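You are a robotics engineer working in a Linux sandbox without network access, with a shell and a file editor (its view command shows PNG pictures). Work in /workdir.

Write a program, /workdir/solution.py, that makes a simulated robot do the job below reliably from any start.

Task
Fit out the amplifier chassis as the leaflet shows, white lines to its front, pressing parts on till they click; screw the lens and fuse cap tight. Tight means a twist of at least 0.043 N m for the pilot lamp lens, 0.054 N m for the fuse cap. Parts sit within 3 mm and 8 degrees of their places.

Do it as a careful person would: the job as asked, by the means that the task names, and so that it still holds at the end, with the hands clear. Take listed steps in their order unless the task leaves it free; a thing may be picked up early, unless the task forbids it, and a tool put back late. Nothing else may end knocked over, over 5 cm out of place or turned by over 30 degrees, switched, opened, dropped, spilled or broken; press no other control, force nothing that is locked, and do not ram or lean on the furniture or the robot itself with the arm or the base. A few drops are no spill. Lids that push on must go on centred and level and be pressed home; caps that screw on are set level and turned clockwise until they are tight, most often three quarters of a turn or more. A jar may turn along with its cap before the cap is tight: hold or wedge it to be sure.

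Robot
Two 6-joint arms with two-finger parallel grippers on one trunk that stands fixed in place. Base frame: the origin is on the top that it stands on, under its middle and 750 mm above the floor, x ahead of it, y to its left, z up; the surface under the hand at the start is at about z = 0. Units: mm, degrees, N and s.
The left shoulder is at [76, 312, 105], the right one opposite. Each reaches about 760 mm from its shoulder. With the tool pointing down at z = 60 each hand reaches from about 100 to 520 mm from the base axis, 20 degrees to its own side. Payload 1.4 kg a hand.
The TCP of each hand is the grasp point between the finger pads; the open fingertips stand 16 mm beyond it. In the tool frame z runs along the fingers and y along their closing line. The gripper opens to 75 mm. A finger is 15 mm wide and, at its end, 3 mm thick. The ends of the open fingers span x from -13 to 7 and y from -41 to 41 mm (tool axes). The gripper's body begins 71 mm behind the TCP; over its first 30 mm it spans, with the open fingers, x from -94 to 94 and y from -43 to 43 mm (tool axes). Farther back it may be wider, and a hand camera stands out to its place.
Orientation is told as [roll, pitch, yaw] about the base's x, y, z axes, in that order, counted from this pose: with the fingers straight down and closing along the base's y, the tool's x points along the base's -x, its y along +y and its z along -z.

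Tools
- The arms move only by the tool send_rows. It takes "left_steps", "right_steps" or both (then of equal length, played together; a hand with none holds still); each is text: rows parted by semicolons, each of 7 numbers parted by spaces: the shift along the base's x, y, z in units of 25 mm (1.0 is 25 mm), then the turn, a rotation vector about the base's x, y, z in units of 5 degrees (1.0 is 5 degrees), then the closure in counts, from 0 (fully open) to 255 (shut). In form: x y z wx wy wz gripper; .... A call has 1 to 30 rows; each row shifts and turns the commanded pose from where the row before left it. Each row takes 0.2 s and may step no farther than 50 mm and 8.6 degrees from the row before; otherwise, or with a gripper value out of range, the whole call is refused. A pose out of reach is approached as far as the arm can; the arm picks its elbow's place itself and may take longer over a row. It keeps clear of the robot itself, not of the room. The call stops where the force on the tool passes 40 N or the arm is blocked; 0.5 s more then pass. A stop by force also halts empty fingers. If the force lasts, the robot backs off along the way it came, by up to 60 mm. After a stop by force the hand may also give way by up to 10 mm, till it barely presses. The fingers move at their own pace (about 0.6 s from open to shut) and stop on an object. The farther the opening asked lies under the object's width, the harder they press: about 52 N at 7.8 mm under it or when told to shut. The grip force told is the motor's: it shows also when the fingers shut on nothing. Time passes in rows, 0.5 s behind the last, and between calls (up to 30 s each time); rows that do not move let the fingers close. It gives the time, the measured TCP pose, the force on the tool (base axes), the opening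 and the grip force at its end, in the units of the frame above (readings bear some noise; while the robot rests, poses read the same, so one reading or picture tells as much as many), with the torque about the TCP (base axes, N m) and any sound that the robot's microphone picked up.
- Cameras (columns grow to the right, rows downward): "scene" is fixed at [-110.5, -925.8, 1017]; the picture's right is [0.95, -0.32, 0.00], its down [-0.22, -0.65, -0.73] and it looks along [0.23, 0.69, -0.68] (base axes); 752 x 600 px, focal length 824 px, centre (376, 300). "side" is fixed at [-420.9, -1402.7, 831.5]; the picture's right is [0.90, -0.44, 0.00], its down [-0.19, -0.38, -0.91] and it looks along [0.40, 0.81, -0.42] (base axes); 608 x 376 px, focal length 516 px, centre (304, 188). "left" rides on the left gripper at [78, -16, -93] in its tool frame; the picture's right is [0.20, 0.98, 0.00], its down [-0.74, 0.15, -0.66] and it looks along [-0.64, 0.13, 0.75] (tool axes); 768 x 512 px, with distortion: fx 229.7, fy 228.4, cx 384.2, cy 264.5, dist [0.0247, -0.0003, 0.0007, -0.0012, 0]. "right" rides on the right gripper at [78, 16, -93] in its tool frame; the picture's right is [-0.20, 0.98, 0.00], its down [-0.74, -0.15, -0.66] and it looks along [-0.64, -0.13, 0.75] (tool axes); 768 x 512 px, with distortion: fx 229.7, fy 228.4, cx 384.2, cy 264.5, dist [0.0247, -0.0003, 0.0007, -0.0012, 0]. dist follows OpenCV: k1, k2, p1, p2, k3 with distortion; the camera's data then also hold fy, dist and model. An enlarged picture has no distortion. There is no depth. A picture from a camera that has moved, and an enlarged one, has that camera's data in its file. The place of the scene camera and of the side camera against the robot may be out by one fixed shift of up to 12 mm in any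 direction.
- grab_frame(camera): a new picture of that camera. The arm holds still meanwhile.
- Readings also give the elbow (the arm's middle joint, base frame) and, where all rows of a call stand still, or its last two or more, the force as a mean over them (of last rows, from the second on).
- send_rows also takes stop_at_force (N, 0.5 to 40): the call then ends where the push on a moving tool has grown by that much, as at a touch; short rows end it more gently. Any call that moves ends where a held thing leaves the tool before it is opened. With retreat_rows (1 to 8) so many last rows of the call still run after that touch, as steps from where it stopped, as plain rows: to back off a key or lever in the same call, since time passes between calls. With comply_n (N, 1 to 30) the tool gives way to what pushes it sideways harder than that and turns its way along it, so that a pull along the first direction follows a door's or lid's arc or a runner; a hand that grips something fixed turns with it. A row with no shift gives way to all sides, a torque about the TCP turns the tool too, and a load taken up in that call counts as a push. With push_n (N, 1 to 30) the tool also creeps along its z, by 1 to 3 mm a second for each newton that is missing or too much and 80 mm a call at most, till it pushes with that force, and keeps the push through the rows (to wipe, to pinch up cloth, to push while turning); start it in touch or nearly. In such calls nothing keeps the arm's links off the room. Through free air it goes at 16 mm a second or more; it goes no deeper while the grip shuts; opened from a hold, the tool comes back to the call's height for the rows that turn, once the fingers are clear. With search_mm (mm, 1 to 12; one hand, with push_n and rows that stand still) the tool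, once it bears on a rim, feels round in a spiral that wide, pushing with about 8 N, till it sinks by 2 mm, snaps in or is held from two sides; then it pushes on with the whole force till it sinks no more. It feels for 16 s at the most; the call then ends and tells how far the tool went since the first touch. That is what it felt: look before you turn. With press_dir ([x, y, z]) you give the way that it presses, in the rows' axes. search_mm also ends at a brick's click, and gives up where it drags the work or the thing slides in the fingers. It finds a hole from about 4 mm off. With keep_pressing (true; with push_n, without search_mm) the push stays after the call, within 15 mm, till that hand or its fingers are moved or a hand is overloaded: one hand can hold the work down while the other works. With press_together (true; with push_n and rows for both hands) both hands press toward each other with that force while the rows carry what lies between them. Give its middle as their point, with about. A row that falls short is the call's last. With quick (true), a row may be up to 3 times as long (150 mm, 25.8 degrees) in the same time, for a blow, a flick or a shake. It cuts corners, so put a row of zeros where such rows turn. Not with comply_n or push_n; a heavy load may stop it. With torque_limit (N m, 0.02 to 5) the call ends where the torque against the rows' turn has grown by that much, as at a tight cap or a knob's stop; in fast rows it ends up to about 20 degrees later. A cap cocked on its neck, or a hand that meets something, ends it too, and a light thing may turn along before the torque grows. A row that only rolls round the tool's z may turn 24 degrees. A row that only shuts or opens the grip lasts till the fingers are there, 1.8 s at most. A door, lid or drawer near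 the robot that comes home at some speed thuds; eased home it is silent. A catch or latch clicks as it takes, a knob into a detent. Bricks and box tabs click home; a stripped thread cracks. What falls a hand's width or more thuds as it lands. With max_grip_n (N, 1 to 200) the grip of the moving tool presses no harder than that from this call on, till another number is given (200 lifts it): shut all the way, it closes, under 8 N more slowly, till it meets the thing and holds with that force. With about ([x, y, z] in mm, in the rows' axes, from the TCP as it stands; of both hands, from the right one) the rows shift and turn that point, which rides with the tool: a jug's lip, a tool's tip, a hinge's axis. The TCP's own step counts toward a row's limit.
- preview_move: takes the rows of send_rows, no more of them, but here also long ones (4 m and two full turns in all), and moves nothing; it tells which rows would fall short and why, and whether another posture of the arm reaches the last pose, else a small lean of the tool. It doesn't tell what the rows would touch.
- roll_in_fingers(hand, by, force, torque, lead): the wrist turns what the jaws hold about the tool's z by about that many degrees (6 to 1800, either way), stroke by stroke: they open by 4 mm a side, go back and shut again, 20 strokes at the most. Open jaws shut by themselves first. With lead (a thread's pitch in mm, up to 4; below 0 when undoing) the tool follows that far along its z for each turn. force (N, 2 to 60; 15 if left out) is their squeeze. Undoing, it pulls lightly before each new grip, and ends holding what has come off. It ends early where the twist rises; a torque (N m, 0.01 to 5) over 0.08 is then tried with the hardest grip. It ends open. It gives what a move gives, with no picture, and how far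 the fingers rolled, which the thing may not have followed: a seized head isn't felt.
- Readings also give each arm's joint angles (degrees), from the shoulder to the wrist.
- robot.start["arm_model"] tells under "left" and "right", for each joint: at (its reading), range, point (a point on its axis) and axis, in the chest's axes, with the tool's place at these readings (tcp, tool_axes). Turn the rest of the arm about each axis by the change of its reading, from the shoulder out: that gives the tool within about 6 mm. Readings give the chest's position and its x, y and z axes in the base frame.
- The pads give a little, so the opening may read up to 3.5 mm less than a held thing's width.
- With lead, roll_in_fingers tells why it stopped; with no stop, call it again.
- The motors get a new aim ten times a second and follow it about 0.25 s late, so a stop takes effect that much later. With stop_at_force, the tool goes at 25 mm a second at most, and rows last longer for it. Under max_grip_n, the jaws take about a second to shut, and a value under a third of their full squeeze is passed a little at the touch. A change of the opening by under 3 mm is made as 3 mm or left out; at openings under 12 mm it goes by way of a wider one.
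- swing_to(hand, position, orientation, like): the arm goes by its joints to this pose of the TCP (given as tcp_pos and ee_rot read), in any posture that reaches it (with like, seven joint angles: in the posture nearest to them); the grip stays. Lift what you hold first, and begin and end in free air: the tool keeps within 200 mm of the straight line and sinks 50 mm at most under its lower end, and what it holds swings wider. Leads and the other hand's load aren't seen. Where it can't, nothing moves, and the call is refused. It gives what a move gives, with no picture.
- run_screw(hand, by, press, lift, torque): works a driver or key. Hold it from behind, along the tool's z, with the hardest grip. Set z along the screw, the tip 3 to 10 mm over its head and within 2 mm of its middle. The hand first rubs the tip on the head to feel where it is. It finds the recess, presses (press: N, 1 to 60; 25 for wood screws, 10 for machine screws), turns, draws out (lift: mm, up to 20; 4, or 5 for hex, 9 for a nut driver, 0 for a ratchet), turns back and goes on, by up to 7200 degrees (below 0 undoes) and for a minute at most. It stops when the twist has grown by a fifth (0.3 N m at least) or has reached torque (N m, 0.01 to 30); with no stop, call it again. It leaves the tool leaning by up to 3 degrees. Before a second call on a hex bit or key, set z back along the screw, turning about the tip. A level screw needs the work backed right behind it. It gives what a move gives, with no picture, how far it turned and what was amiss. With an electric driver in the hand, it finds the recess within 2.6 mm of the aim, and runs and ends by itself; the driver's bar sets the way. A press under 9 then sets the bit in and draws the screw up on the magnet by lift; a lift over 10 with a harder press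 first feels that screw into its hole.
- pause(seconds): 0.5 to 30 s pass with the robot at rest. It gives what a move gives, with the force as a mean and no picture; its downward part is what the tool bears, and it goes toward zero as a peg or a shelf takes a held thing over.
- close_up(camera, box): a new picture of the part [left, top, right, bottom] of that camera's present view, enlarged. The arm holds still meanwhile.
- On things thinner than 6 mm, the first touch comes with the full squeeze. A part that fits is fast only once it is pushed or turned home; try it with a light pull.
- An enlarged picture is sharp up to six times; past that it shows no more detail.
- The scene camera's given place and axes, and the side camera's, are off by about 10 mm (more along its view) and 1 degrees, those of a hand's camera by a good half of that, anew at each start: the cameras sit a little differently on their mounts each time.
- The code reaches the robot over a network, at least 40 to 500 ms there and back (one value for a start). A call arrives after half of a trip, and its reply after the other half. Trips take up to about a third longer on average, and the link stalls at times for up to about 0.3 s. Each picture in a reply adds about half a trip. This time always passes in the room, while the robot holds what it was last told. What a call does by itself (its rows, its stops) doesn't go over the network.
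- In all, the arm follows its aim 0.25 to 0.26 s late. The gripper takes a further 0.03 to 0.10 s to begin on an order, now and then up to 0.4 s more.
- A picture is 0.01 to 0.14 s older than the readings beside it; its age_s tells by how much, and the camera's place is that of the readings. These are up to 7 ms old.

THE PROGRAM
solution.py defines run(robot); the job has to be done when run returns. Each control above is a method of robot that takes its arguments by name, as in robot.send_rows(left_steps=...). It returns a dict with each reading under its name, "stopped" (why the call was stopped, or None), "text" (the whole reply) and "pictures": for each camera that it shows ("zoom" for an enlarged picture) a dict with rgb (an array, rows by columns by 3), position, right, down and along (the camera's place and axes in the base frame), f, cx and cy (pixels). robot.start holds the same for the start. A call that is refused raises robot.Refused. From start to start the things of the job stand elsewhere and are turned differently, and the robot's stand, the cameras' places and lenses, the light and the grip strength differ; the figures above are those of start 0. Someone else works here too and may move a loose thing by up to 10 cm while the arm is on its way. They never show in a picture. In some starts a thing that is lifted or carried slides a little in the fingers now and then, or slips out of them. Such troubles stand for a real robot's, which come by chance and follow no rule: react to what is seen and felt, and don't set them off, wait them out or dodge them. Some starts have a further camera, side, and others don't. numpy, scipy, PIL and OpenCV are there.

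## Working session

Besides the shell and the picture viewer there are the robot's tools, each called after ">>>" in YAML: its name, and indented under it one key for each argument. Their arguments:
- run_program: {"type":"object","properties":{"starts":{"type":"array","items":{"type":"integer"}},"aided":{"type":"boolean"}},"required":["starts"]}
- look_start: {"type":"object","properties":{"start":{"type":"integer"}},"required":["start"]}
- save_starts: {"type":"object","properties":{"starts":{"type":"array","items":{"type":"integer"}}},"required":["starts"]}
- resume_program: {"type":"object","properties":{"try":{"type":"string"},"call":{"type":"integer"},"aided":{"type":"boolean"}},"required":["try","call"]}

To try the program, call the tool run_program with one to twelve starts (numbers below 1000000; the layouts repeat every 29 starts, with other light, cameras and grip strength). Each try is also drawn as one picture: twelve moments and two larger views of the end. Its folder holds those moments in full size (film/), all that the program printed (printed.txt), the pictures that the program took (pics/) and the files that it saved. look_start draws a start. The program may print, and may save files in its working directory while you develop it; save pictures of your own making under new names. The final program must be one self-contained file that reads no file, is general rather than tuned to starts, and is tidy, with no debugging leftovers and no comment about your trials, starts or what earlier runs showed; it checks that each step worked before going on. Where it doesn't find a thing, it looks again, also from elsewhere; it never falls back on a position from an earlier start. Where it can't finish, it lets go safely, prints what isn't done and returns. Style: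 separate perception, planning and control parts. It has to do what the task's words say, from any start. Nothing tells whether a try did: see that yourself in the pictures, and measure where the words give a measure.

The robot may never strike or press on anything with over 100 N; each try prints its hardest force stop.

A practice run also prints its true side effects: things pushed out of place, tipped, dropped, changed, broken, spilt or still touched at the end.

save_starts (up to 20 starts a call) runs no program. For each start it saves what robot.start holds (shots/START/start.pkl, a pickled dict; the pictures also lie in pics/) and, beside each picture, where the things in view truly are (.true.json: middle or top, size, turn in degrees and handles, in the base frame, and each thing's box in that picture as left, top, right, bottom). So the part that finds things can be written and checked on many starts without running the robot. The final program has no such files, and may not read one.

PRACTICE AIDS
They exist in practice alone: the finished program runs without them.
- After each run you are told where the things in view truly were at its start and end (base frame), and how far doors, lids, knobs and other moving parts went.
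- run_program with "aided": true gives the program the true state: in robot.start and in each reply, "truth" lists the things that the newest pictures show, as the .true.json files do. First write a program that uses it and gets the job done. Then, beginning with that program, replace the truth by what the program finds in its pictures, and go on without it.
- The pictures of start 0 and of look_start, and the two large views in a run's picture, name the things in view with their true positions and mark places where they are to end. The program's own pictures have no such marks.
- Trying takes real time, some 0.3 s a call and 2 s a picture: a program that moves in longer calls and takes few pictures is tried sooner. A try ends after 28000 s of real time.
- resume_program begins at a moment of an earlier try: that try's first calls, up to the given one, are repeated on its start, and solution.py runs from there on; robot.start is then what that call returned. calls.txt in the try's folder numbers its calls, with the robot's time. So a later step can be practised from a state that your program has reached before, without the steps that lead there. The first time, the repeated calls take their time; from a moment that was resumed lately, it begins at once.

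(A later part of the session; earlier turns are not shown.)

>>> run_program:
  starts: [232,238,245,250,251,252,253,255,256,257,259,260]
  aided: true

```text
start 232: the program ran to its end; ended at 2008 s after 1025 calls; force stops 0; side effects: none; picture: runs/031_start232/film.png
truly, at the start (base frame, mm): mains fuse middle [217.0, 347.0, 25.0], turned -90.0 degrees; power tube middle [416.0, 348.0, 16.0], turned -5.0 degrees; power tube middle [417.0, 586.0, 16.0], turned -165.0 degrees; rectifier tube middle [275.0, 530.0, 25.0], turned 125.0 degrees; filter capacitor middle [216.0, 414.0, 25.0], turned 41.0 degrees; preamp tube middle [270.0, 452.0, 42.0], turned -90.0 degrees; preamp tube middle [206.0, 528.0, 19.0], turned -173.0 degrees; preamp tube middle [216.0, 473.0, 19.0], turned -31.0 degrees; tube shield middle [227.0, -267.0, 21.0], turned -52.0 degrees; tube shield middle [339.0, -287.0, 41.0], turned -90.0 degrees; tube shield middle [339.0, -339.0, 41.0], turned -90.0 degrees; fuse cap middle [166.0, -270.0, 22.0], turned 172.0 degrees; pilot lamp lens middle [232.0, -184.0, 17.0], turned 0.0 degrees; amplifier knob middle [327.0, -145.0, 18.0], turned -45.0 degrees; amplifier knob middle [329.0, -224.0, 18.0], turned -97.0 degrees; amplifier knob middle [276.0, -243.0, 18.0], turned -80.0 degrees
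truly, at the end (base frame, mm): power tube middle [310.0, 240.0, 99.0], turned -90.0 degrees; power tube middle [310.0, 178.0, 99.0], turned -91.0 degrees; rectifier tube middle [310.0, 116.0, 104.0], turned -90.0 degrees; filter capacitor middle [254.0, 96.0, 95.0], turned -92.0 degrees; preamp tube middle [256.0, 265.0, 88.0], turned -46.0 degrees; preamp tube middle [256.0, 161.0, 88.0], turned 42.0 degrees; tube shield middle [256.0, 161.0, 91.0], turned 118.0 degrees; tube shield middle [256.0, 265.0, 91.0], turned -119.0 degrees; tube shield middle [256.0, 213.0, 91.0], turned -59.0 degrees; fuse cap middle [200.0, -60.0, 83.0], turned -9.0 degrees; pilot lamp lens middle [200.0, 5.0, 67.0], turned 179.0 degrees; amplifier knob middle [200.0, 265.0, 71.0], turned -91.0 degrees; amplifier knob middle [200.0, 169.0, 71.0], turned -87.0 degrees; amplifier knob middle [200.0, 217.0, 71.0], turned -96.0 degrees; amplifier knob middle [200.0, 121.0, 71.0], turned -90.0 degrees; amplifier knob middle [200.0, 73.0, 71.0], turned -89.0 degrees
LEFT [] cpu 168 mem 347 real 4036

start 238: the program ran to its end; ended at 1717 s after 886 calls; force stops 0; side effects: none; picture: runs/031_start238/film.png
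truly, at the start (base frame, mm): mains fuse middle [217.0, 447.0, 25.0], turned -90.0 degrees; power tube middle [413.0, 653.0, 15.0], turned 18.0 degrees; power tube middle [331.0, 451.0, 51.0], turned -120.0 degrees; rectifier tube middle [252.0, 623.0, 25.0], turned -41.0 degrees; filter capacitor middle [225.0, 537.0, 25.0], turned -17.0 degrees; preamp tube middle [270.0, 552.0, 42.0], turned -90.0 degrees; preamp tube middle [270.0, 502.0, 42.0], turned -90.0 degrees; preamp tube middle [270.0, 452.0, 42.0], turned -90.0 degrees; tube shield middle [290.0, -192.0, 21.0], turned 89.0 degrees; tube shield middle [339.0, -187.0, 41.0], turned -90.0 degrees; tube shield middle [284.0, -241.0, 21.0], turned -12.0 degrees; fuse cap middle [136.0, 14.0, 22.0], turned -135.0 degrees; pilot lamp lens middle [312.0, -25.0, 17.0], turned -46.0 degrees; amplifier knob middle [256.0, -29.0, 18.0], turned 167.0 degrees; amplifier knob middle [279.0, -75.0, 18.0], turned -71.0 degrees; amplifier knob middle [286.0, -144.0, 18.0], turned -42.0 degrees
truly, at the end (base frame, mm): power tube middle [310.0, 278.0, 99.0], turned -92.0 degrees; power tube middle [310.0, 340.0, 99.0], turned -90.0 degrees; rectifier tube middle [310.0, 216.0, 104.0], turned -88.0 degrees; filter capacitor middle [254.0, 196.0, 95.0], turned -79.0 degrees; preamp tube middle [256.0, 365.0, 88.0], turned -45.0 degrees; preamp tube middle [256.0, 313.0, 88.0], turned 1.0 degrees; preamp tube middle [256.0, 261.0, 88.0], turned 1.0 degrees; tube shield middle [256.0, 261.0, 91.0], turned -58.0 degrees; tube shield middle [256.0, 365.0, 91.0], turned 2.0 degrees; tube shield middle [256.0, 313.0, 91.0], turned -166.0 degrees; fuse cap middle [200.0, 40.0, 83.0], turned -124.0 degrees; pilot lamp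 lens middle [200.0, 105.0, 67.0], turned 94.0 degrees; amplifier knob middle [200.0, 173.0, 71.0], turned -90.0 degrees; amplifier knob middle [200.0, 269.0, 71.0], turned -92.0 degrees; amplifier knob middle [200.0, 317.0, 71.0], turned -88.0 degrees; amplifier knob middle [200.0, 221.0, 71.0], turned -92.0 degrees
LEFT [] cpu 145 mem 335 real 4029

start 245: the program ran to its end; ended at 2061 s after 1077 calls; force stops 0; side effects: none; picture: runs/031_start245/film.png
truly, at the start (base frame, mm): power tube middle [207.0, 532.0, 25.0], turned 146.0 degrees; power tube middle [231.0, 722.0, 16.0], turned -93.0 degrees; rectifier tube middle [273.0, 623.0, 25.0], turned 57.0 degrees; filter capacitor middle [216.0, 582.0, 25.0], turned -131.0 degrees; preamp tube middle [215.0, 487.0, 19.0], turned -79.0 degrees; preamp tube middle [270.0, 502.0, 42.0], turned -90.0 degrees; preamp tube middle [286.0, 415.0, 19.0], turned -85.0 degrees; tube shield middle [339.0, -135.0, 41.0], turned -90.0 degrees; tube shield middle [339.0, -187.0, 41.0], turned -90.0 degrees; tube shield middle [339.0, -239.0, 41.0], turned -90.0 degrees; fuse cap middle [193.0, -223.0, 22.0], turned 5.0 degrees; pilot lamp lens middle [339.0, -84.0, 17.0], turned -90.0 degrees; amplifier knob middle [276.0, -47.0, 18.0], turned -70.0 degrees; amplifier knob middle [276.0, -95.0, 18.0], turned -125.0 degrees; amplifier knob middle [276.0, -143.0, 18.0], turned -80.0 degrees; amplifier knob middle [257.0, -195.0, 18.0], turned 112.0 degrees
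truly, at the end (base frame, mm): power tube middle [310.0, 340.0, 99.0], turned -90.0 degrees; power tube middle [310.0, 278.0, 99.0], turned -91.0 degrees; rectifier tube middle [310.0, 216.0, 104.0], turned -89.0 degrees; filter capacitor middle [254.0, 196.0, 95.0], turned -88.0 degrees; preamp tube middle [256.0, 313.0, 88.0], turned -12.0 degrees; preamp tube middle [256.0, 365.0, 88.0], turned -46.0 degrees; preamp tube middle [256.0, 261.0, 88.0], turned -168.0 degrees; tube shield middle [256.0, 365.0, 91.0], turned 147.0 degrees; tube shield middle [256.0, 313.0, 91.0], turned -3.0 degrees; tube shield middle [256.0, 261.0, 91.0], turned 4.0 degrees; fuse cap middle [200.0, 40.0, 83.0], turned -169.0 degrees; pilot lamp lens middle [200.0, 105.0, 67.0], turned 1.0 degrees; amplifier knob middle [200.0, 365.0, 71.0], turned -90.0 degrees; amplifier knob middle [200.0, 317.0, 71.0], turned -92.0 degrees; amplifier knob middle [200.0, 269.0, 71.0], turned -92.0 degrees; amplifier knob middle [200.0, 221.0, 71.0], turned -89.0 degrees
LEFT [] cpu 249 mem 327 real 4169

start 250: the program ran to its end; ended at 1145 s after 718 calls; force stops 0; side effects: none; picture: runs/031_start250/film.png
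truly, at the start (base frame, mm): mains fuse middle [217.0, 397.0, 25.0], turned -90.0 degrees; power tube middle [331.0, 517.0, 51.0], turned -65.0 degrees; power tube middle [254.0, 574.0, 25.0], turned 3.0 degrees; rectifier tube middle [331.0, 575.0, 56.0], turned -75.0 degrees; filter capacitor middle [331.0, 459.0, 46.0], turned -110.0 degrees; preamp tube middle [207.0, 435.0, 19.0], turned -42.0 degrees; preamp tube middle [220.0, 516.0, 19.0], turned 17.0 degrees; preamp tube middle [309.0, 397.0, 37.0], turned 137.0 degrees; tube shield middle [339.0, -185.0, 41.0], turned -90.0 degrees; tube shield middle [339.0, -237.0, 41.0], turned -90.0 degrees; tube shield middle [366.0, -307.0, 18.0], turned 111.0 degrees; fuse cap middle [188.0, -131.0, 22.0], turned -105.0 degrees; pilot lamp lens middle [263.0, -88.0, 17.0], turned -40.0 degrees; amplifier knob middle [323.0, -88.0, 18.0], turned -13.0 degrees; amplifier knob middle [228.0, -155.0, 18.0], turned -13.0 degrees; amplifier knob middle [223.0, -229.0, 18.0], turned -94.0 degrees
truly, at the end (base frame, mm): mains fuse middle [217.0, 397.0, 25.0], turned -90.0 degrees; power tube middle [310.0, 290.0, 99.0], turned -90.0 degrees; power tube middle [310.0, 228.0, 99.0], turned -89.0 degrees; rectifier tube middle [310.0, 166.0, 104.0], turned -90.0 degrees; filter capacitor middle [254.0, 146.0, 95.0], turned -90.0 degrees; preamp tube middle [256.0, 211.0, 88.0], turned -174.0 degrees; preamp tube middle [256.0, 263.0, 88.0], turned 102.0 degrees; preamp tube middle [256.0, 315.0, 88.0], turned -169.0 degrees; tube shield middle [256.0, 315.0, 91.0], turned -30.0 degrees; tube shield middle [256.0, 263.0, 91.0], turned -45.0 degrees; tube shield middle [370.0, -301.0, 12.0], turned 160.0 degrees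; fuse cap middle [188.0, -131.0, 22.0], turned -105.0 degrees; pilot lamp lens middle [263.0, -88.0, 17.0], turned -40.0 degrees; amplifier knob middle [323.0, -88.0, 18.0], turned -13.0 degrees; amplifier knob middle [228.0, -155.0, 18.0], turned -13.0 degrees; amplifier knob middle [223.0, -229.0, 18.0], turned -94.0 degrees
Stopped: the shield could not be fitted.
LEFT ['preamp tube 3', 'fuse holder', 'pilot lamp', 'fuse holder', 'shaft 1', 'shaft 2', 'shaft 3', 'shaft 4', 'shaft 5'] cpu 204 mem 324 real 2307

start 251: the program ran to its end; ended at 1548 s after 978 calls; force stops 0; side effects: none; picture: runs/031_start251/film.png
truly, at the start (base frame, mm): power tube middle [209.0, 491.0, 25.0], turned -27.0 degrees; power tube middle [331.0, 451.0, 51.0], turned -120.0 degrees; rectifier tube middle [204.0, 586.0, 25.0], turned -71.0 degrees; filter capacitor middle [323.0, 714.0, 16.0], turned 90.0 degrees; preamp tube middle [260.0, 584.0, 19.0], turned 87.0 degrees; preamp tube middle [293.0, 614.0, 19.0], turned -157.0 degrees; preamp tube middle [270.0, 452.0, 42.0], turned -90.0 degrees; tube shield middle [339.0, -135.0, 41.0], turned -90.0 degrees; tube shield middle [226.0, -199.0, 21.0], turned -33.0 degrees; tube shield middle [325.0, -276.0, 12.0], turned 90.0 degrees; fuse cap middle [147.0, 81.0, 22.0], turned -71.0 degrees; pilot lamp lens middle [328.0, -72.0, 17.0], turned 171.0 degrees; amplifier knob middle [276.0, -47.0, 18.0], turned -70.0 degrees; amplifier knob middle [266.0, -114.0, 18.0], turned -35.0 degrees; amplifier knob middle [220.0, -127.0, 18.0], turned -22.0 degrees; amplifier knob middle [289.0, -189.0, 18.0], turned 110.0 degrees
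truly, at the end (base frame, mm): power tube middle [310.0, 278.0, 99.0], turned -88.0 degrees; power tube middle [310.0, 340.0, 99.0], turned -90.0 degrees; rectifier tube middle [310.0, 216.0, 104.0], turned -92.0 degrees; filter capacitor middle [254.0, 196.0, 95.0], turned -91.0 degrees; preamp tube middle [256.0, 261.0, 88.0], turned 123.0 degrees; preamp tube middle [256.0, 313.0, 88.0], turned -56.0 degrees; preamp tube middle [256.0, 365.0, 88.0], turned -45.0 degrees; tube shield middle [256.0, 365.0, 91.0], turned 133.0 degrees; tube shield middle [256.0, 313.0, 91.0], turned -4.0 degrees; tube shield middle [256.0, 261.0, 91.0], turned -142.0 degrees; fuse cap middle [200.0, 40.0, 83.0], turned 123.0 degrees; pilot lamp lens middle [200.0, 105.0, 67.0], turned -110.0 degrees; amplifier knob middle [200.0, 365.0, 71.0], turned -90.0 degrees; amplifier knob middle [200.0, 269.0, 71.0], turned -89.0 degrees; amplifier knob middle [200.0, 317.0, 71.0], turned -90.0 degrees; amplifier knob middle [200.0, 221.0, 71.0], turned -90.0 degrees
LEFT [] cpu 153 mem 336 real 3598

start 252: the program ran to its end; ended at 1492 s after 937 calls; force stops 0; side effects: none; picture: runs/031_start252/film.png
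truly, at the start (base frame, mm): mains fuse middle [217.0, 447.0, 25.0], turned -90.0 degrees; power tube middle [397.0, 682.0, 16.0], turned 0.0 degrees; power tube middle [331.0, 451.0, 51.0], turned -120.0 degrees; rectifier tube middle [204.0, 489.0, 25.0], turned 46.0 degrees; filter capacitor middle [331.0, 509.0, 46.0], turned -110.0 degrees; preamp tube middle [275.0, 636.0, 19.0], turned 84.0 degrees; preamp tube middle [270.0, 502.0, 42.0], turned -90.0 degrees; preamp tube middle [236.0, 587.0, 19.0], turned -44.0 degrees; tube shield middle [339.0, -135.0, 41.0], turned -90.0 degrees; tube shield middle [222.0, -215.0, 21.0], turned 52.0 degrees; tube shield middle [173.0, -250.0, 21.0], turned 70.0 degrees; fuse cap middle [213.0, -62.0, 22.0], turned -93.0 degrees; pilot lamp lens middle [309.0, -61.0, 17.0], turned 46.0 degrees; amplifier knob middle [230.0, -107.0, 18.0], turned 78.0 degrees; amplifier knob middle [267.0, -27.0, 18.0], turned 10.0 degrees; amplifier knob middle [330.0, -195.0, 18.0], turned 115.0 degrees
truly, at the end (base frame, mm): power tube middle [310.0, 278.0, 99.0], turned -90.0 degrees; power tube middle [310.0, 340.0, 99.0], turned -92.0 degrees; rectifier tube middle [310.0, 216.0, 104.0], turned -90.0 degrees; filter capacitor middle [254.0, 196.0, 95.0], turned -89.0 degrees; preamp tube middle [256.0, 261.0, 88.0], turned -77.0 degrees; tube shield middle [256.0, 365.0, 91.0], turned -40.0 degrees; tube shield middle [256.0, 313.0, 91.0], turned -122.0 degrees; tube shield middle [256.0, 261.0, 91.0], turned -74.0 degrees; fuse cap middle [200.0, 40.0, 83.0], turned -63.0 degrees; pilot lamp lens middle [200.0, 105.0, 67.0], turned 42.0 degrees; amplifier knob middle [200.0, 365.0, 71.0], turned -88.0 degrees; amplifier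 knob middle [200.0, 269.0, 71.0], turned -93.0 degrees; amplifier knob middle [200.0, 221.0, 71.0], turned -89.0 degrees; amplifier knob middle [200.0, 317.0, 71.0], turned -91.0 degrees; amplifier knob middle [200.0, 173.0, 71.0], turned -90.0 degrees; letter middle [268.0, -350.0, 2.0], turned -178.0 degrees
LEFT [] cpu 129 mem 332 real 3538

start 253: the program ran to its end; ended at 1600 s after 827 calls; force stops 0; side effects: none; picture: runs/031_start253/film.png
truly, at the start (base frame, mm): mains fuse middle [217.0, 447.0, 25.0], turned -90.0 degrees; power tube middle [331.0, 567.0, 51.0], turned -65.0 degrees; power tube middle [331.0, 451.0, 51.0], turned -120.0 degrees; rectifier tube middle [331.0, 625.0, 56.0], turned -75.0 degrees; filter capacitor middle [331.0, 509.0, 46.0], turned -110.0 degrees; preamp tube middle [226.0, 601.0, 19.0], turned -36.0 degrees; preamp tube middle [270.0, 502.0, 42.0], turned -90.0 degrees; preamp tube middle [221.0, 554.0, 19.0], turned -14.0 degrees; tube shield middle [225.0, -179.0, 21.0], turned 127.0 degrees; tube shield middle [319.0, -221.0, 21.0], turned 84.0 degrees; tube shield middle [202.0, -249.0, 21.0], turned 126.0 degrees; fuse cap middle [167.0, -107.0, 22.0], turned -143.0 degrees; pilot lamp lens middle [339.0, -84.0, 17.0], turned -90.0 degrees; amplifier knob middle [276.0, -47.0, 18.0], turned -70.0 degrees; amplifier knob middle [321.0, -37.0, 18.0], turned -82.0 degrees; amplifier knob middle [296.0, -141.0, 18.0], turned 19.0 degrees
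truly, at the end (base frame, mm): power tube middle [310.0, 278.0, 99.0], turned -89.0 degrees; power tube middle [310.0, 340.0, 99.0], turned -90.0 degrees; rectifier tube middle [310.0, 216.0, 104.0], turned -90.0 degrees; filter capacitor middle [254.0, 196.0, 95.0], turned -89.0 degrees; preamp tube middle [256.0, 313.0, 88.0], turned -153.0 degrees; preamp tube middle [256.0, 365.0, 88.0], turned -45.0 degrees; preamp tube middle [256.0, 261.0, 88.0], turned 176.0 degrees; tube shield middle [256.0, 365.0, 91.0], turned 16.0 degrees; tube shield middle [256.0, 261.0, 91.0], turned -91.0 degrees; tube shield middle [256.0, 313.0, 91.0], turned 148.0 degrees; fuse cap middle [200.0, 40.0, 83.0], turned -85.0 degrees; pilot lamp lens middle [200.0, 105.0, 67.0], turned 1.0 degrees; amplifier knob middle [200.0, 173.0, 71.0], turned -91.0 degrees; amplifier knob middle [200.0, 221.0, 71.0], turned -91.0 degrees; amplifier knob middle [200.0, 317.0, 71.0], turned -90.0 degrees; amplifier knob middle [200.0, 269.0, 71.0], turned -92.0 degrees
LEFT [] cpu 124 mem 336 real 3494

start 255: the program ran to its end; ended at 1797 s after 1074 calls; force stops 0; side effects: none; picture: runs/031_start255/film.png
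truly, at the start (base frame, mm): mains fuse middle [217.0, 397.0, 25.0], turned -90.0 degrees; power tube middle [424.0, 591.0, 15.0], turned -155.0 degrees; power tube middle [219.0, 499.0, 25.0], turned -134.0 degrees; rectifier tube middle [291.0, 575.0, 25.0], turned 84.0 degrees; filter capacitor middle [331.0, 459.0, 46.0], turned -110.0 degrees; preamp tube middle [212.0, 449.0, 19.0], turned -85.0 degrees; preamp tube middle [229.0, 554.0, 19.0], turned -107.0 degrees; preamp tube middle [326.0, 403.0, 37.0], turned -34.0 degrees; tube shield middle [224.0, -245.0, 21.0], turned 163.0 degrees; tube shield middle [339.0, -237.0, 41.0], turned -90.0 degrees; tube shield middle [345.0, -308.0, 21.0], turned 124.0 degrees; fuse cap middle [192.0, -194.0, 22.0], turned -119.0 degrees; pilot lamp lens middle [339.0, -134.0, 17.0], turned -90.0 degrees; amplifier knob middle [305.0, -80.0, 18.0], turned -77.0 degrees; amplifier knob middle [276.0, -145.0, 18.0], turned -125.0 degrees; amplifier knob middle [325.0, -183.0, 18.0], turned -42.0 degrees
truly, at the end (base frame, mm): power tube middle [310.0, 228.0, 99.0], turned -91.0 degrees; power tube middle [310.0, 290.0, 99.0], turned -89.0 degrees; rectifier tube middle [310.0, 166.0, 104.0], turned -90.0 degrees; filter capacitor middle [254.0, 146.0, 95.0], turned -88.0 degrees; preamp tube middle [256.0, 263.0, 88.0], turned -86.0 degrees; preamp tube middle [256.0, 315.0, 88.0], turned 11.0 degrees; tube shield middle [256.0, 263.0, 91.0], turned -77.0 degrees; tube shield middle [256.0, 315.0, 91.0], turned -14.0 degrees; tube shield middle [256.0, 211.0, 91.0], turned 47.0 degrees; fuse cap middle [200.0, -10.0, 83.0], turned 67.0 degrees; pilot lamp lens middle [200.0, 55.0, 67.0], turned -55.0 degrees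; amplifier knob middle [200.0, 123.0, 71.0], turned -88.0 degrees; amplifier knob middle [200.0, 267.0, 71.0], turned -90.0 degrees; amplifier knob middle [200.0, 219.0, 71.0], turned -90.0 degrees; amplifier knob middle [200.0, 171.0, 71.0], turned -92.0 degrees; amplifier knob middle [200.0, 315.0, 71.0], turned -89.0 degrees
LEFT [] cpu 226 mem 338 real 4112

start 256: the program ran to its end; ended at 1541 s after 964 calls; force stops 0; side effects: none; picture: runs/031_start256/film.png
truly, at the start (base frame, mm): mains fuse middle [217.0, 347.0, 25.0], turned -90.0 degrees; power tube middle [331.0, 467.0, 51.0], turned -65.0 degrees; power tube middle [331.0, 351.0, 51.0], turned -120.0 degrees; rectifier tube middle [331.0, 525.0, 56.0], turned -75.0 degrees; filter capacitor middle [221.0, 449.0, 25.0], turned -16.0 degrees; preamp tube middle [206.0, 503.0, 19.0], turned 159.0 degrees; preamp tube middle [207.0, 377.0, 19.0], turned -45.0 degrees; preamp tube middle [262.0, 524.0, 19.0], turned -101.0 degrees; tube shield middle [329.0, -227.0, 21.0], turned 151.0 degrees; tube shield middle [339.0, -287.0, 41.0], turned -90.0 degrees; tube shield middle [214.0, -228.0, 21.0], turned -132.0 degrees; fuse cap middle [156.0, -206.0, 22.0], turned -159.0 degrees; pilot lamp lens middle [339.0, -184.0, 17.0], turned -90.0 degrees; amplifier knob middle [276.0, -147.0, 18.0], turned -70.0 degrees; amplifier knob middle [276.0, -195.0, 18.0], turned -125.0 degrees; amplifier knob middle [225.0, -277.0, 18.0], turned -100.0 degrees
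truly, at the end (base frame, mm): power tube middle [310.0, 240.0, 99.0], turned -90.0 degrees; power tube middle [310.0, 178.0, 99.0], turned -89.0 degrees; rectifier tube middle [310.0, 116.0, 104.0], turned -90.0 degrees; filter capacitor middle [254.0, 96.0, 95.0], turned -90.0 degrees; preamp tube middle [256.0, 213.0, 88.0], turned 128.0 degrees; preamp tube middle [256.0, 161.0, 88.0], turned 140.0 degrees; preamp tube middle [256.0, 265.0, 88.0], turned 169.0 degrees; tube shield middle [256.0, 161.0, 91.0], turned 121.0 degrees; tube shield middle [256.0, 265.0, 91.0], turned -42.0 degrees; tube shield middle [256.0, 213.0, 91.0], turned -110.0 degrees; fuse cap middle [200.0, -60.0, 83.0], turned 3.0 degrees; pilot lamp lens middle [200.0, 5.0, 67.0], turned 139.0 degrees; amplifier knob middle [200.0, 265.0, 71.0], turned -90.0 degrees; amplifier knob middle [200.0, 169.0, 71.0], turned -91.0 degrees; amplifier knob middle [200.0, 121.0, 71.0], turned -93.0 degrees; amplifier knob middle [200.0, 217.0, 71.0], turned -88.0 degrees
LEFT [] cpu 141 mem 340 real 3754

start 257: the program ran to its end; ended at 1719 s after 1071 calls; force stops 0; side effects: none; picture: runs/031_start257/film.png
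truly, at the start (base frame, mm): mains fuse middle [217.0, 347.0, 25.0], turned -90.0 degrees; power tube middle [290.0, 509.0, 24.0], turned -163.0 degrees; power tube middle [414.0, 580.0, 16.0], turned 179.0 degrees; rectifier tube middle [225.0, 532.0, 24.0], turned -30.0 degrees; filter capacitor middle [296.0, 394.0, 45.0], turned 73.0 degrees; preamp tube middle [224.0, 447.0, 19.0], turned 93.0 degrees; preamp tube middle [222.0, 405.0, 19.0], turned -26.0 degrees; preamp tube middle [270.0, 352.0, 42.0], turned -90.0 degrees; tube shield middle [339.0, -235.0, 41.0], turned -90.0 degrees; tube shield middle [331.0, -306.0, 21.0], turned -27.0 degrees; tube shield middle [284.0, -344.0, 21.0], turned 81.0 degrees; fuse cap middle [186.0, -181.0, 22.0], turned -134.0 degrees; pilot lamp lens middle [262.0, -138.0, 17.0], turned 111.0 degrees; amplifier knob middle [331.0, -132.0, 18.0], turned -114.0 degrees; amplifier knob middle [332.0, -187.0, 18.0], turned 32.0 degrees; amplifier knob middle [220.0, -294.0, 18.0], turned 4.0 degrees
truly, at the end (base frame, mm): power tube middle [310.0, 240.0, 99.0], turned -90.0 degrees; power tube middle [310.0, 178.0, 99.0], turned -90.0 degrees; rectifier tube middle [310.0, 116.0, 104.0], turned -91.0 degrees; filter capacitor middle [254.0, 96.0, 95.0], turned -90.0 degrees; preamp tube middle [256.0, 213.0, 88.0], turned -92.0 degrees; preamp tube middle [256.0, 161.0, 88.0], turned 87.0 degrees; preamp tube middle [256.0, 265.0, 88.0], turned -45.0 degrees; tube shield middle [256.0, 265.0, 91.0], turned -102.0 degrees; tube shield middle [256.0, 161.0, 91.0], turned 75.0 degrees; tube shield middle [256.0, 213.0, 91.0], turned 160.0 degrees; fuse cap middle [200.0, -60.0, 83.0], turned 42.0 degrees; pilot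 lamp lens middle [200.0, 5.0, 67.0], turned -24.0 degrees; amplifier knob middle [200.0, 73.0, 71.0], turned -88.0 degrees; amplifier knob middle [200.0, 121.0, 71.0], turned -91.0 degrees; amplifier knob middle [200.0, 169.0, 71.0], turned -89.0 degrees; amplifier knob middle [200.0, 217.0, 71.0], turned -88.0 degrees
LEFT [] cpu 207 mem 341 real 3823

start 259: the program ran to its end; ended at 1815 s after 914 calls; force stops 0; side effects: none; picture: runs/031_start259/film.png
truly, at the start (base frame, mm): mains fuse middle [217.0, 297.0, 25.0], turned -90.0 degrees; power tube middle [271.0, 448.0, 25.0], turned -93.0 degrees; power tube middle [331.0, 301.0, 51.0], turned -120.0 degrees; rectifier tube middle [401.0, 428.0, 15.0], turned 79.0 degrees; filter capacitor middle [200.0, 435.0, 25.0], turned 126.0 degrees; preamp tube middle [210.0, 353.0, 19.0], turned -103.0 degrees; preamp tube middle [270.0, 352.0, 42.0], turned -90.0 degrees; preamp tube middle [270.0, 302.0, 42.0], turned -90.0 degrees; tube shield middle [339.0, -285.0, 41.0], turned -90.0 degrees; tube shield middle [230.0, -308.0, 21.0], turned 124.0 degrees; tube shield middle [191.0, -385.0, 21.0], turned 71.0 degrees; fuse cap middle [186.0, -247.0, 22.0], turned -55.0 degrees; pilot lamp lens middle [339.0, -234.0, 17.0], turned -90.0 degrees; amplifier knob middle [295.0, -177.0, 18.0], turned 104.0 degrees; amplifier knob middle [246.0, -250.0, 18.0], turned 4.0 degrees; amplifier knob middle [276.0, -293.0, 18.0], turned -80.0 degrees
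truly, at the end (base frame, mm): power tube middle [310.0, 128.0, 99.0], turned -89.0 degrees; power tube middle [310.0, 190.0, 99.0], turned -91.0 degrees; rectifier tube middle [310.0, 66.0, 104.0], turned -90.0 degrees; filter capacitor middle [254.0, 46.0, 95.0], turned -93.0 degrees; preamp tube middle [256.0, 111.0, 88.0], turned -107.0 degrees; preamp tube middle [256.0, 215.0, 88.0], turned -45.0 degrees; preamp tube middle [256.0, 163.0, 88.0], turned 165.0 degrees; tube shield middle [256.0, 215.0, 91.0], turned -153.0 degrees; tube shield middle [256.0, 111.0, 91.0], turned 120.0 degrees; tube shield middle [256.0, 163.0, 91.0], turned 134.0 degrees; fuse cap middle [200.0, -110.0, 83.0], turned 122.0 degrees; pilot lamp lens middle [200.0, -45.0, 67.0], turned 179.0 degrees; amplifier knob middle [200.0, 215.0, 71.0], turned -88.0 degrees; amplifier knob middle [200.0, 71.0, 71.0], turned -91.0 degrees; amplifier knob middle [200.0, 167.0, 71.0], turned -88.0 degrees; amplifier knob middle [200.0, 119.0, 71.0], turned -92.0 degrees
LEFT [] cpu 142 mem 345 real 3986

start 260: the program ran to its end; ended at 1345 s after 861 calls; force stops 0; side effects: none; picture: runs/031_start260/film.png
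truly, at the start (base frame, mm): mains fuse middle [217.0, 397.0, 25.0], turned -90.0 degrees; power tube middle [330.0, 574.0, 51.0], turned 158.0 degrees; power tube middle [331.0, 401.0, 51.0], turned -120.0 degrees; rectifier tube middle [218.0, 506.0, 25.0], turned 171.0 degrees; filter capacitor middle [331.0, 459.0, 46.0], turned -110.0 degrees; preamp tube middle [210.0, 431.0, 19.0], turned -77.0 degrees; preamp tube middle [273.0, 557.0, 19.0], turned 141.0 degrees; preamp tube middle [270.0, 402.0, 42.0], turned -90.0 degrees; tube shield middle [339.0, -185.0, 41.0], turned -90.0 degrees; tube shield middle [339.0, -237.0, 41.0], turned -90.0 degrees; tube shield middle [290.0, -346.0, 15.0], turned 111.0 degrees; fuse cap middle [189.0, -157.0, 22.0], turned -48.0 degrees; pilot lamp lens middle [339.0, -134.0, 17.0], turned -90.0 degrees; amplifier knob middle [320.0, -90.0, 18.0], turned 55.0 degrees; amplifier knob middle [276.0, -145.0, 18.0], turned -125.0 degrees; amplifier knob middle [300.0, -190.0, 18.0], turned -91.0 degrees
truly, at the end (base frame, mm): power tube middle [310.0, 228.0, 99.0], turned -91.0 degrees; power tube middle [310.0, 290.0, 99.0], turned -90.0 degrees; rectifier tube middle [310.0, 166.0, 104.0], turned -90.0 degrees; filter capacitor middle [254.0, 146.0, 95.0], turned -89.0 degrees; preamp tube middle [256.0, 211.0, 88.0], turned 139.0 degrees; preamp tube middle [256.0, 263.0, 88.0], turned 176.0 degrees; preamp tube middle [256.0, 315.0, 88.0], turned -45.0 degrees; tube shield middle [256.0, 315.0, 91.0], turned 30.0 degrees; tube shield middle [256.0, 263.0, 91.0], turned -45.0 degrees; tube shield middle [256.0, 211.0, 91.0], turned 135.0 degrees; fuse cap middle [200.0, -10.0, 83.0], turned 136.0 degrees;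 pilot lamp lens middle [200.0, 55.0, 67.0], turned -54.0 degrees; amplifier knob middle [200.0, 315.0, 71.0], turned -89.0 degrees; amplifier knob middle [200.0, 267.0, 71.0], turned -90.0 degrees; amplifier knob middle [200.0, 219.0, 71.0], turned -86.0 degrees; amplifier knob middle [200.0, 171.0, 71.0], turned -90.0 degrees
LEFT [] cpu 121 mem 337 real 3041
```

```bash
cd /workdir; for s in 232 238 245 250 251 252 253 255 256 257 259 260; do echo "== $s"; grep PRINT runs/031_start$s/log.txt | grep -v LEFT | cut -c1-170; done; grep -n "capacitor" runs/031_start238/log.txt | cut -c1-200
```

```text
== 232
== 238
== 245
== 250
 615  1009 PRINT shield: the fingers did not close on the shield
 667  1081 PRINT shield: the fingers did not close on the shield
 677  1094 PRINT shield: the fingers did not close on the shield
 700  1122 PRINT shield: the fingers did not close on the shield
 717  1142 PRINT Stopped: the shield could not be fitted.
== 251
== 252
 836  1345 PRINT black knob: the black knob does not go onto the shaft 3
== 253
== 255
1008  1692 PRINT black knob: a pose is out of the right arm's reach
== 256
 869  1396 PRINT black knob: the black knob has left the fingers
== 257
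 150   211 PRINT power tube: the fingers met something on their way to the power tube
 160   227 PRINT power tube: the fingers met something on their way to the power tube
 197   326 PRINT power tube: the fingers met something on their way to the power tube
== 259
== 260
5:  46    87      capacitor [-33.7 336.5 25.2] t90.0 l144? | err [ 0.3 -0.5 0.2] t90 sc263
114: 232   426 SEAT capacitor socket capacitor cpu 74 mem 335 real 951
116: 235   434   again #39 cam0.2 True moved 1.9 like 0.66 capacitor [-32. 335.7 25.2] t90.0 l-36 | err [0. 0.7 0.2] t90
120: 244   450   inhand #40 cam0.5  by [-1.5 1.3 -1. ] like 0.96 capacitor [-65.4 312.7 57.6] t1.6 l52? | err [ 0.6 -0.3 -1.4] t2 dl-8
127: 253   466   again #41 cam0.2 True moved 0.6 like 1.33 capacitor [-65.4 310.6 42.6] t0.0 l62 | err [ 0.6 0.6 -0.4] t0 dl1
130: 262   486   inhand #42 cam0.2  by [-0. 1.6 -0.1] like 0.88 capacitor [ -5.8 -1.5 116.1] t2.4 l167 | err [ 0.2 -1.5 -0.9] t1 dl-11
140: 275   519   inplace #43 cam0.2 True like 0.92 capacitor [-5. -4. 94.7] t0.0 l180 | err [ 0. -1. -0.3] t1 dl-11
```

```bash
cd /workdir && awk '/SEAT preamp tube 3/{f=1} f' runs/031_start250/log.txt | grep -v "joints allow" | cut -c1-200 | head -120; grep -n "shield" runs/031_start250/log.txt | head -8 | cut -c1-200
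```

```text
 435   687 SEAT preamp tube 3 shield cpu 82 mem 324 real 1646
 435   687  TAKE right park c24.4 [108.7 -457.3 16. ] t84 lean50 h60 gap26 tool37>50 to [-95. -245. 9.] t0
 436   692    > head pan, tilt: [12.7, 56.4]
 437   696    > head pan, tilt: [12.7, 56.4]
 439   696   again #60 cam0.3 True moved 3.6 like 0.52 shield [ 110.1 -459.9 13.9] t93.0 | err [ 0.1 -0.9 0.9] t90
 439   696   replan
 439   696  TAKE right ROLL c-10.0 [110.1 -459.9 13.9] t93 lean48 h38 gap0 tool46>46 to [114.2 -426.7 15.5] t93
 440   703    > head pan, tilt: [12.7, 56.4]
 442   703   again #61 unplaced cam0.0 True moved 0.7 like 0.36 shield [ 109.5 -459.7 14.1] t90.0 | err [-0.5 -0.7 1.1] t90
 442   703   replan
 442   703  TAKE right ROLL c-10.6 [109.5 -459.7 14.1] t90 lean107 h36 gap0 tool18>18 to [85.4 -482.9 14.1] t90
 443   708    > head pan, tilt: [12.7, 56.4]
 445   708   again #62 cam0.3 True moved 1.6 like 0.40 shield [ 110.4 -459.2 12.9] t90.0 | err [ 0.4 -0.2 -0.1] t90
 446   710    > head pan, tilt: [12.7, 56.4]
 447   711    > head pan, tilt: [12.7, 56.4]
 447   711     glide 1 tcp[108.2 -457.1 54.1] F[-0.1 -0.2 -0.1] Mz-0.01 gap0.0 g40 aim[-0.2 0.9 -0. ]
 448   712    > head pan, tilt: [12.7, 56.4]
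 448   712     glide 1 tcp[107.7 -453.5 46.6] F[0.6 -0.7 -0.2] Mz0.00 gap0.0 g41 aim[0.7 -0.1 -0.1]
 448   712     settle 0.7/0.3 > 0.7/0.3 in 0
 449   719    > head pan, tilt: [12.7, 56.4]
 450   720    > head pan, tilt: [12.7, 56.4]
 450   720     glide 6 tcp[77.8 -438.1 50.5] F[0.1 0.2 -0.1] Mz0.00 gap0.0 g40 aim[2.4 -1.8 3. ]
 451   722    > head pan, tilt: [12.7, 56.4]
 451   722     glide 1 tcp[78.1 -439.4 55.8] F[-1. -0.2 0.1] Mz0.01 gap0.0 g41 aim[-0.5 -0.6 -0.6]
 451   722    get_clear right [0.3 -1.4 5.3]
 453   722   again #63 cam0.4 True moved 10.7 like 0.54 shield [ 109.3 -458.3 13.1] t90.0 | err [ 0.3 -0.3 0.1] t90
 453   722  TAKE right ROLL c-6.7 [109.3 -458.3 13.1] t90 lean99 h38 gap0 tool9>9 to [88.3 -483.8 13.1] t90
 454   736    > head pan, tilt: [12.7, 56.4]
 456   736   again #64 unplaced cam0.0 True moved 2.4 like 0.32 shield [ 111.1 -459.9 13.1] t90.0 | err [ 2.1 -1.9 0.1] t90
 456   736   replan
 456   736  TAKE right ROLL c-13.1 [111.1 -459.9 13.1] t90 lean96 h37 gap0 tool26>26 to [112. -426.6 13.1] t90
 457   749    > head pan, tilt: [12.7, 56.4]
 459   749   again #65 unplaced cam0.0 True moved 1.8 like 0.38 shield [ 109.4 -459.5 12.9] t90.0 | err [ 0.4 -1.5 -0.1] t90
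 460   751    > head pan, tilt: [12.7, 56.4]
 461   752    > head pan, tilt: [12.7, 56.4]
 461   752     glide 1 tcp[99.9 -461. 54.5] F[-0.9 0.2 0.3] Mz0.01 gap0.0 g41 aim[-0.1 -0.3 -2.5]
 462   754    > head pan, tilt: [12.7, 56.4]
 462   754     glide 1 tcp[102.9 -462.7 44.1] F[1.1 1.1 1.1] Mz-0.02 gap0.0 g41 aim[-0.2 -0.4 0.7]
 462   754     settle 0.9/0.2 > 0.9/0.2 in 0
 463   760    > head pan, tilt: [12.7, 56.4]
 464   761    > head pan, tilt: [12.7, 56.4]
 464   761     glide 6 tcp[73.8 -452.5 47.5] F[0.6 0. -1.6] Mz0.02 gap0.0 g40 aim[0.5 0.5 4.4]
 465   763    > head pan, tilt: [12.7, 56.4]
 465   763     glide 1 tcp[69.3 -448.9 55.8] F[0.6 -1.1 -0.4] Mz-0.02 gap0.0 g41 aim[0.9 -1.2 0.6]
 465   763    get_clear right [-4.5 3.6 8.4]
 467   763   again #66 unplaced cam0.0 True moved 7.4 like 0.39 shield [ 104.7 -460.8 17.4] t99.7 | err [-4.3 -2.8 5.4] t90
 467   763  TAKE right ROLL c-11.5 [104.7 -460.8 17.4] t100 lean98 h27 gap0 tool3>3 to [99.7 -428.3 22.7] t100
 468   777    > head pan, tilt: [12.7, 56.4]
 470   777   again #67 cam0.7 True moved 6.7 like 0.31 shield [ 109.8 -460. 13.1] t90.0 | err [ 0.8 -2. 1.1] t90
 470   777   replan
 470   777  TAKE right ROLL c-8.1 [109.8 -460. 13.1] t90 lean97 h39 gap0 tool10>10 to [109.2 -426.4 13.1] t90
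 471   782    > head pan, tilt: [12.7, 56.4]
 473   782   again #68 unplaced cam0.0 False moved 0.0 like 0.22 shield [ 109.8 -460. 13.1] t90.0 | err [ 0.8 -2. 1.1] t90
 473   782  SEARCH shield [109.8 -460. 13.1]
 474   785    > head pan, tilt: [12.7, 56.4]
 477   788    > head pan, tilt: [12.7, 56.4]
 479   788   again #70 unplaced cam0.0 True moved 1.6 like 0.55 shield [ 109.9 -459.8 13.2] t90.0 | err [ 0.9 -1.8 1.2] t90
 479   788  searched True ['shield [ 109.9 -459.8 13.2] t90.0 | err [ 0.9 -1.8 1.2] t90']
 479   788   replan
 479   788  TAKE right ROLL c-12.8 [109.9 -459.8 13.2] t90 lean61 h37 gap0 tool30>30 to [88.4 -485.3 13.2] t90
 480   798    > head pan, tilt: [12.7, 56.4]
 482   798   again #71 unplaced cam0.0 True moved 1.7 like 0.58 shield [ 108.4 -459.2 12.6] t90.0 | err [-0.6 -1.2 0.6] t90
 483   800    > head pan, tilt: [12.7, 56.4]
 484   801    > head pan, tilt: [12.7, 56.4]
 484   801     glide 1 tcp[110.3 -450.6 52.9] F[2.8 0.8 -0.7] Mz0.00 gap0.0 g41 aim[0.2 0.4 -0.1]
 485   802    > head pan, tilt: [12.7, 56.4]
 485   802     glide 1 tcp[109.2 -454.4 44. ] F[0.4 0.1 0.3] Mz-0.03 gap0.0 g40 aim[0.5 0.1 2.1]
 486   803    > head pan, tilt: [12.7, 56.4]
 486   803     settle 2.1/0.3 > 1.0/0.2 in 1
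 487   810    > head pan, tilt: [12.7, 56.4]
 488   811    > head pan, tilt: [12.7, 56.4]
 488   811     glide 6 tcp[81. -447.1 51.7] F[0.5 -0.4 -0.1] Mz0.00 gap0.0 g41 aim[-0.5 3.9 1.4]
 489   812    > head pan, tilt: [12.7, 56.4]
 489   812     glide 1 tcp[80.7 -445.2 56.5] F[-0.7 0. -1.1] Mz0.01 gap0.0 g41 aim[0.6 0.5 -0.5]
 489   812    get_clear right [-0.3 1.9 4.8]
 491   812   again #72 unplaced cam0.0 False moved 0.0 like -0.17 shield [ 99.4 -455.8 13.2] t90.0 | err [-10.6 2.2 1.2] t90
 491   812  SEARCH shield [99.4 -455.8 13.2]
 492   816    > head pan, tilt: [12.7, 56.4]
 495   820    > head pan, tilt: [12.7, 56.4]
 497   820   again #74 unplaced cam0.0 True moved 3.6 like 0.49 shield [ 110.4 -457.3 13.3] t90.0 | err [0.4 0.7 1.3] t90
 497   820  searched True ['shield [ 110.4 -457.3 13.3] t90.0 | err [0.4 0.7 1.3] t90']
 497   820  TAKE right ROLL c-13.7 [110.4 -457.3 13.3] t90 lean92 h40 gap0 tool11>11 to [109.6 -424. 13.3] t90
 498   832    > head pan, tilt: [12.7, 56.4]
 500   832   again #75 cam0.3 True moved 2.2 like 0.35 shield [ 110.6 -459.5 13.4] t90.0 | err [ 0.6 -1.5 1.4] t90
 501   834    > head pan, tilt: [12.7, 56.4]
 502   835    > head pan, tilt: [12.7, 56.4]
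 502   835     glide 1 tcp[108.5 -466.9 53.5] F[-0.3 -0.1 0.8] Mz0.04 gap0.0 g40 aim[0.3 -0.4 0.4]
 503   836    > head pan, tilt: [12.7, 56.4]
 503   836     glide 1 tcp[107.5 -467.4 46. ] F[0.9 -0.6 0.6] Mz0.01 gap0.0 g41 aim[-0.5 0. 0.1]
 503   836     settle 0.5/0.2 > 0.5/0.2 in 0
 504   843    > head pan, tilt: [12.7, 56.4]
 505   844    > head pan, tilt: [12.7, 56.4]
 505   844     glide 6 tcp[79. -459.6 51.4] F[0.4 -0.3 -0.2] Mz0.01 gap0.0 g41 aim[-0.4 1.4 1.7]
 506   846    > head pan, tilt: [12.7, 56.4]
 506   846     glide 1 tcp[80.2 -460.5 61. ] F[-2.1 0.3 -0.4] Mz-0.01 gap0.0 g40 aim[0.6 0.5 0.2]
 506   846    get_clear right [1.2 -0.9 9.6]
 508   846   again #76 cam0.4 False moved 0.0 like -0.36 shield [ 100.1 -454. 13.3] t90.0 | err [-10.9 4. 1.3] t90
 508   846  SEARCH shield [100.1 -454. 13.3]
 509   849    > head pan, tilt: [12.7, 56.4]
 512   852    > head pan, tilt: [12.7, 56.4]
 514   852   again #78 unplaced cam0.0 True moved 4.2 like 0.52 shield [ 111.1 -459.9 13.5] t90.0 | err [ 0.1 -1.9 1.5] t90
 514   852  searched True ['shield [ 111.1 -459.9 13.5] t90.0 | err [ 0.1 -1.9 1.5] t90']
 514   852  TAKE right ROLL c-12.2 [111.1 -459.9 13.5] t90 lean116 h35 gap0 tool35>35 to [90.8 -486.4 13.5] t90
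 515   864    > head pan, tilt: [12.7, 56.4]
 517   864   again #79 unplaced cam0.0 True moved 1.3 like 0.59 shield [ 110.3 -459.5 12.6] t90.0 | err [-0.7 -1.5 0.6] t90
 518   865    > head pan, tilt: [12.7, 56.4]
 519   867    > head pan, tilt: [12.7, 56.4]
 519   867     glide 1 tcp[99.9 -458.2 52.7] F[0.1 0.5 0.8] Mz-0.03 gap0.0 g38 aim[0.7 1.2 -1.3]
 520   868    > head pan, tilt: [12.7, 56.4]
 520   868     glide 1 tcp[104.7 -453.5 45.4] F[-0.4 -0.2 0.1] Mz0.01 gap0.0 g38 aim[-0.1 -1. -0.4]
 520   868     settle 1.0/0.5 > 1.0/0.5 in 0
 521   875    > head pan, tilt: [12.7, 56.4]
 522   876    > head pan, tilt: [12.7, 56.4]
 522   876     glide 6 tcp[75.9 -444.3 48.3] F[-0.3 -0.4 -0.3] Mz0.02 gap0.0 g38 aim[0.1 -0.7 3.6]
 523   878    > head pan, tilt: [12.7, 56.4]
 523   878     glide 1 tcp[69.5 -447. 56.1] F[0.7 0.2 -1.2] Mz0.00 gap0.0 g38 aim[1.5 -0.6 0.4]
 523   878    get_clear right [-6.4 -2.7 7.7]
 525   878   again #80 unplaced cam0.0 True moved 10.3 like 0.60 shield [ 110.4 -460. 12.3] t90.0 | err [-0.6 -2. 0.3] t90
 525   878  TAKE right ROLL c-9.1 [110.4 -460. 12.3] t90 lean128 h31 gap0 tool40>40 to [90.4 -486.8 12.3] t90
 526   895    > head pan, tilt: [12.7, 56.4]
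47:  82   127      shield [ 81.4 -387.8 40.6] t0.0 | err [ 1.4 -0.8 -0.4] t0 sc72
50:  82   127      shield [ 81.4 -335.9 40.4] t0.0 | err [ 1.4 -0.9 -0.6] t0 sc63
51:  82   127      shield [ 108.7 -457.3 16. ] t84.4 | err [ 1.7 -0.3 -2. ] t100 sc54
410: 346   538 SEAT preamp tube 1 shield cpu 71 mem 324 real 1327
414: 350   549   again #50 cam0.3 True moved 1.3 like 0.66 shield [ 80.4 -335.4 41. ] t0.0 | err [ 0.4 -0.4 -0. ] t0
423: 358   560   inhand #51 cam0.3  by [0.5 -2.2 -0.4] like 1.19 shield [ -94.6 -247.6 56.8] t0.4 | err [ 1.4 -0.6 -0.2] t0
438: 368   578   again #52 cam0.5 True moved 1.0 like 1.01 shield [ -93.4 -241.8 40.2] t0.0 | err [ 0.6 -0.8 -0.8] t0
448: 376   591   inhand #53 cam0.4  by [0.4 -0.8 0.6] like 0.53 shield [ -2.7 164.4 160.7] t0.7 | err [ 0.3 0.4 -0.3] t1
```

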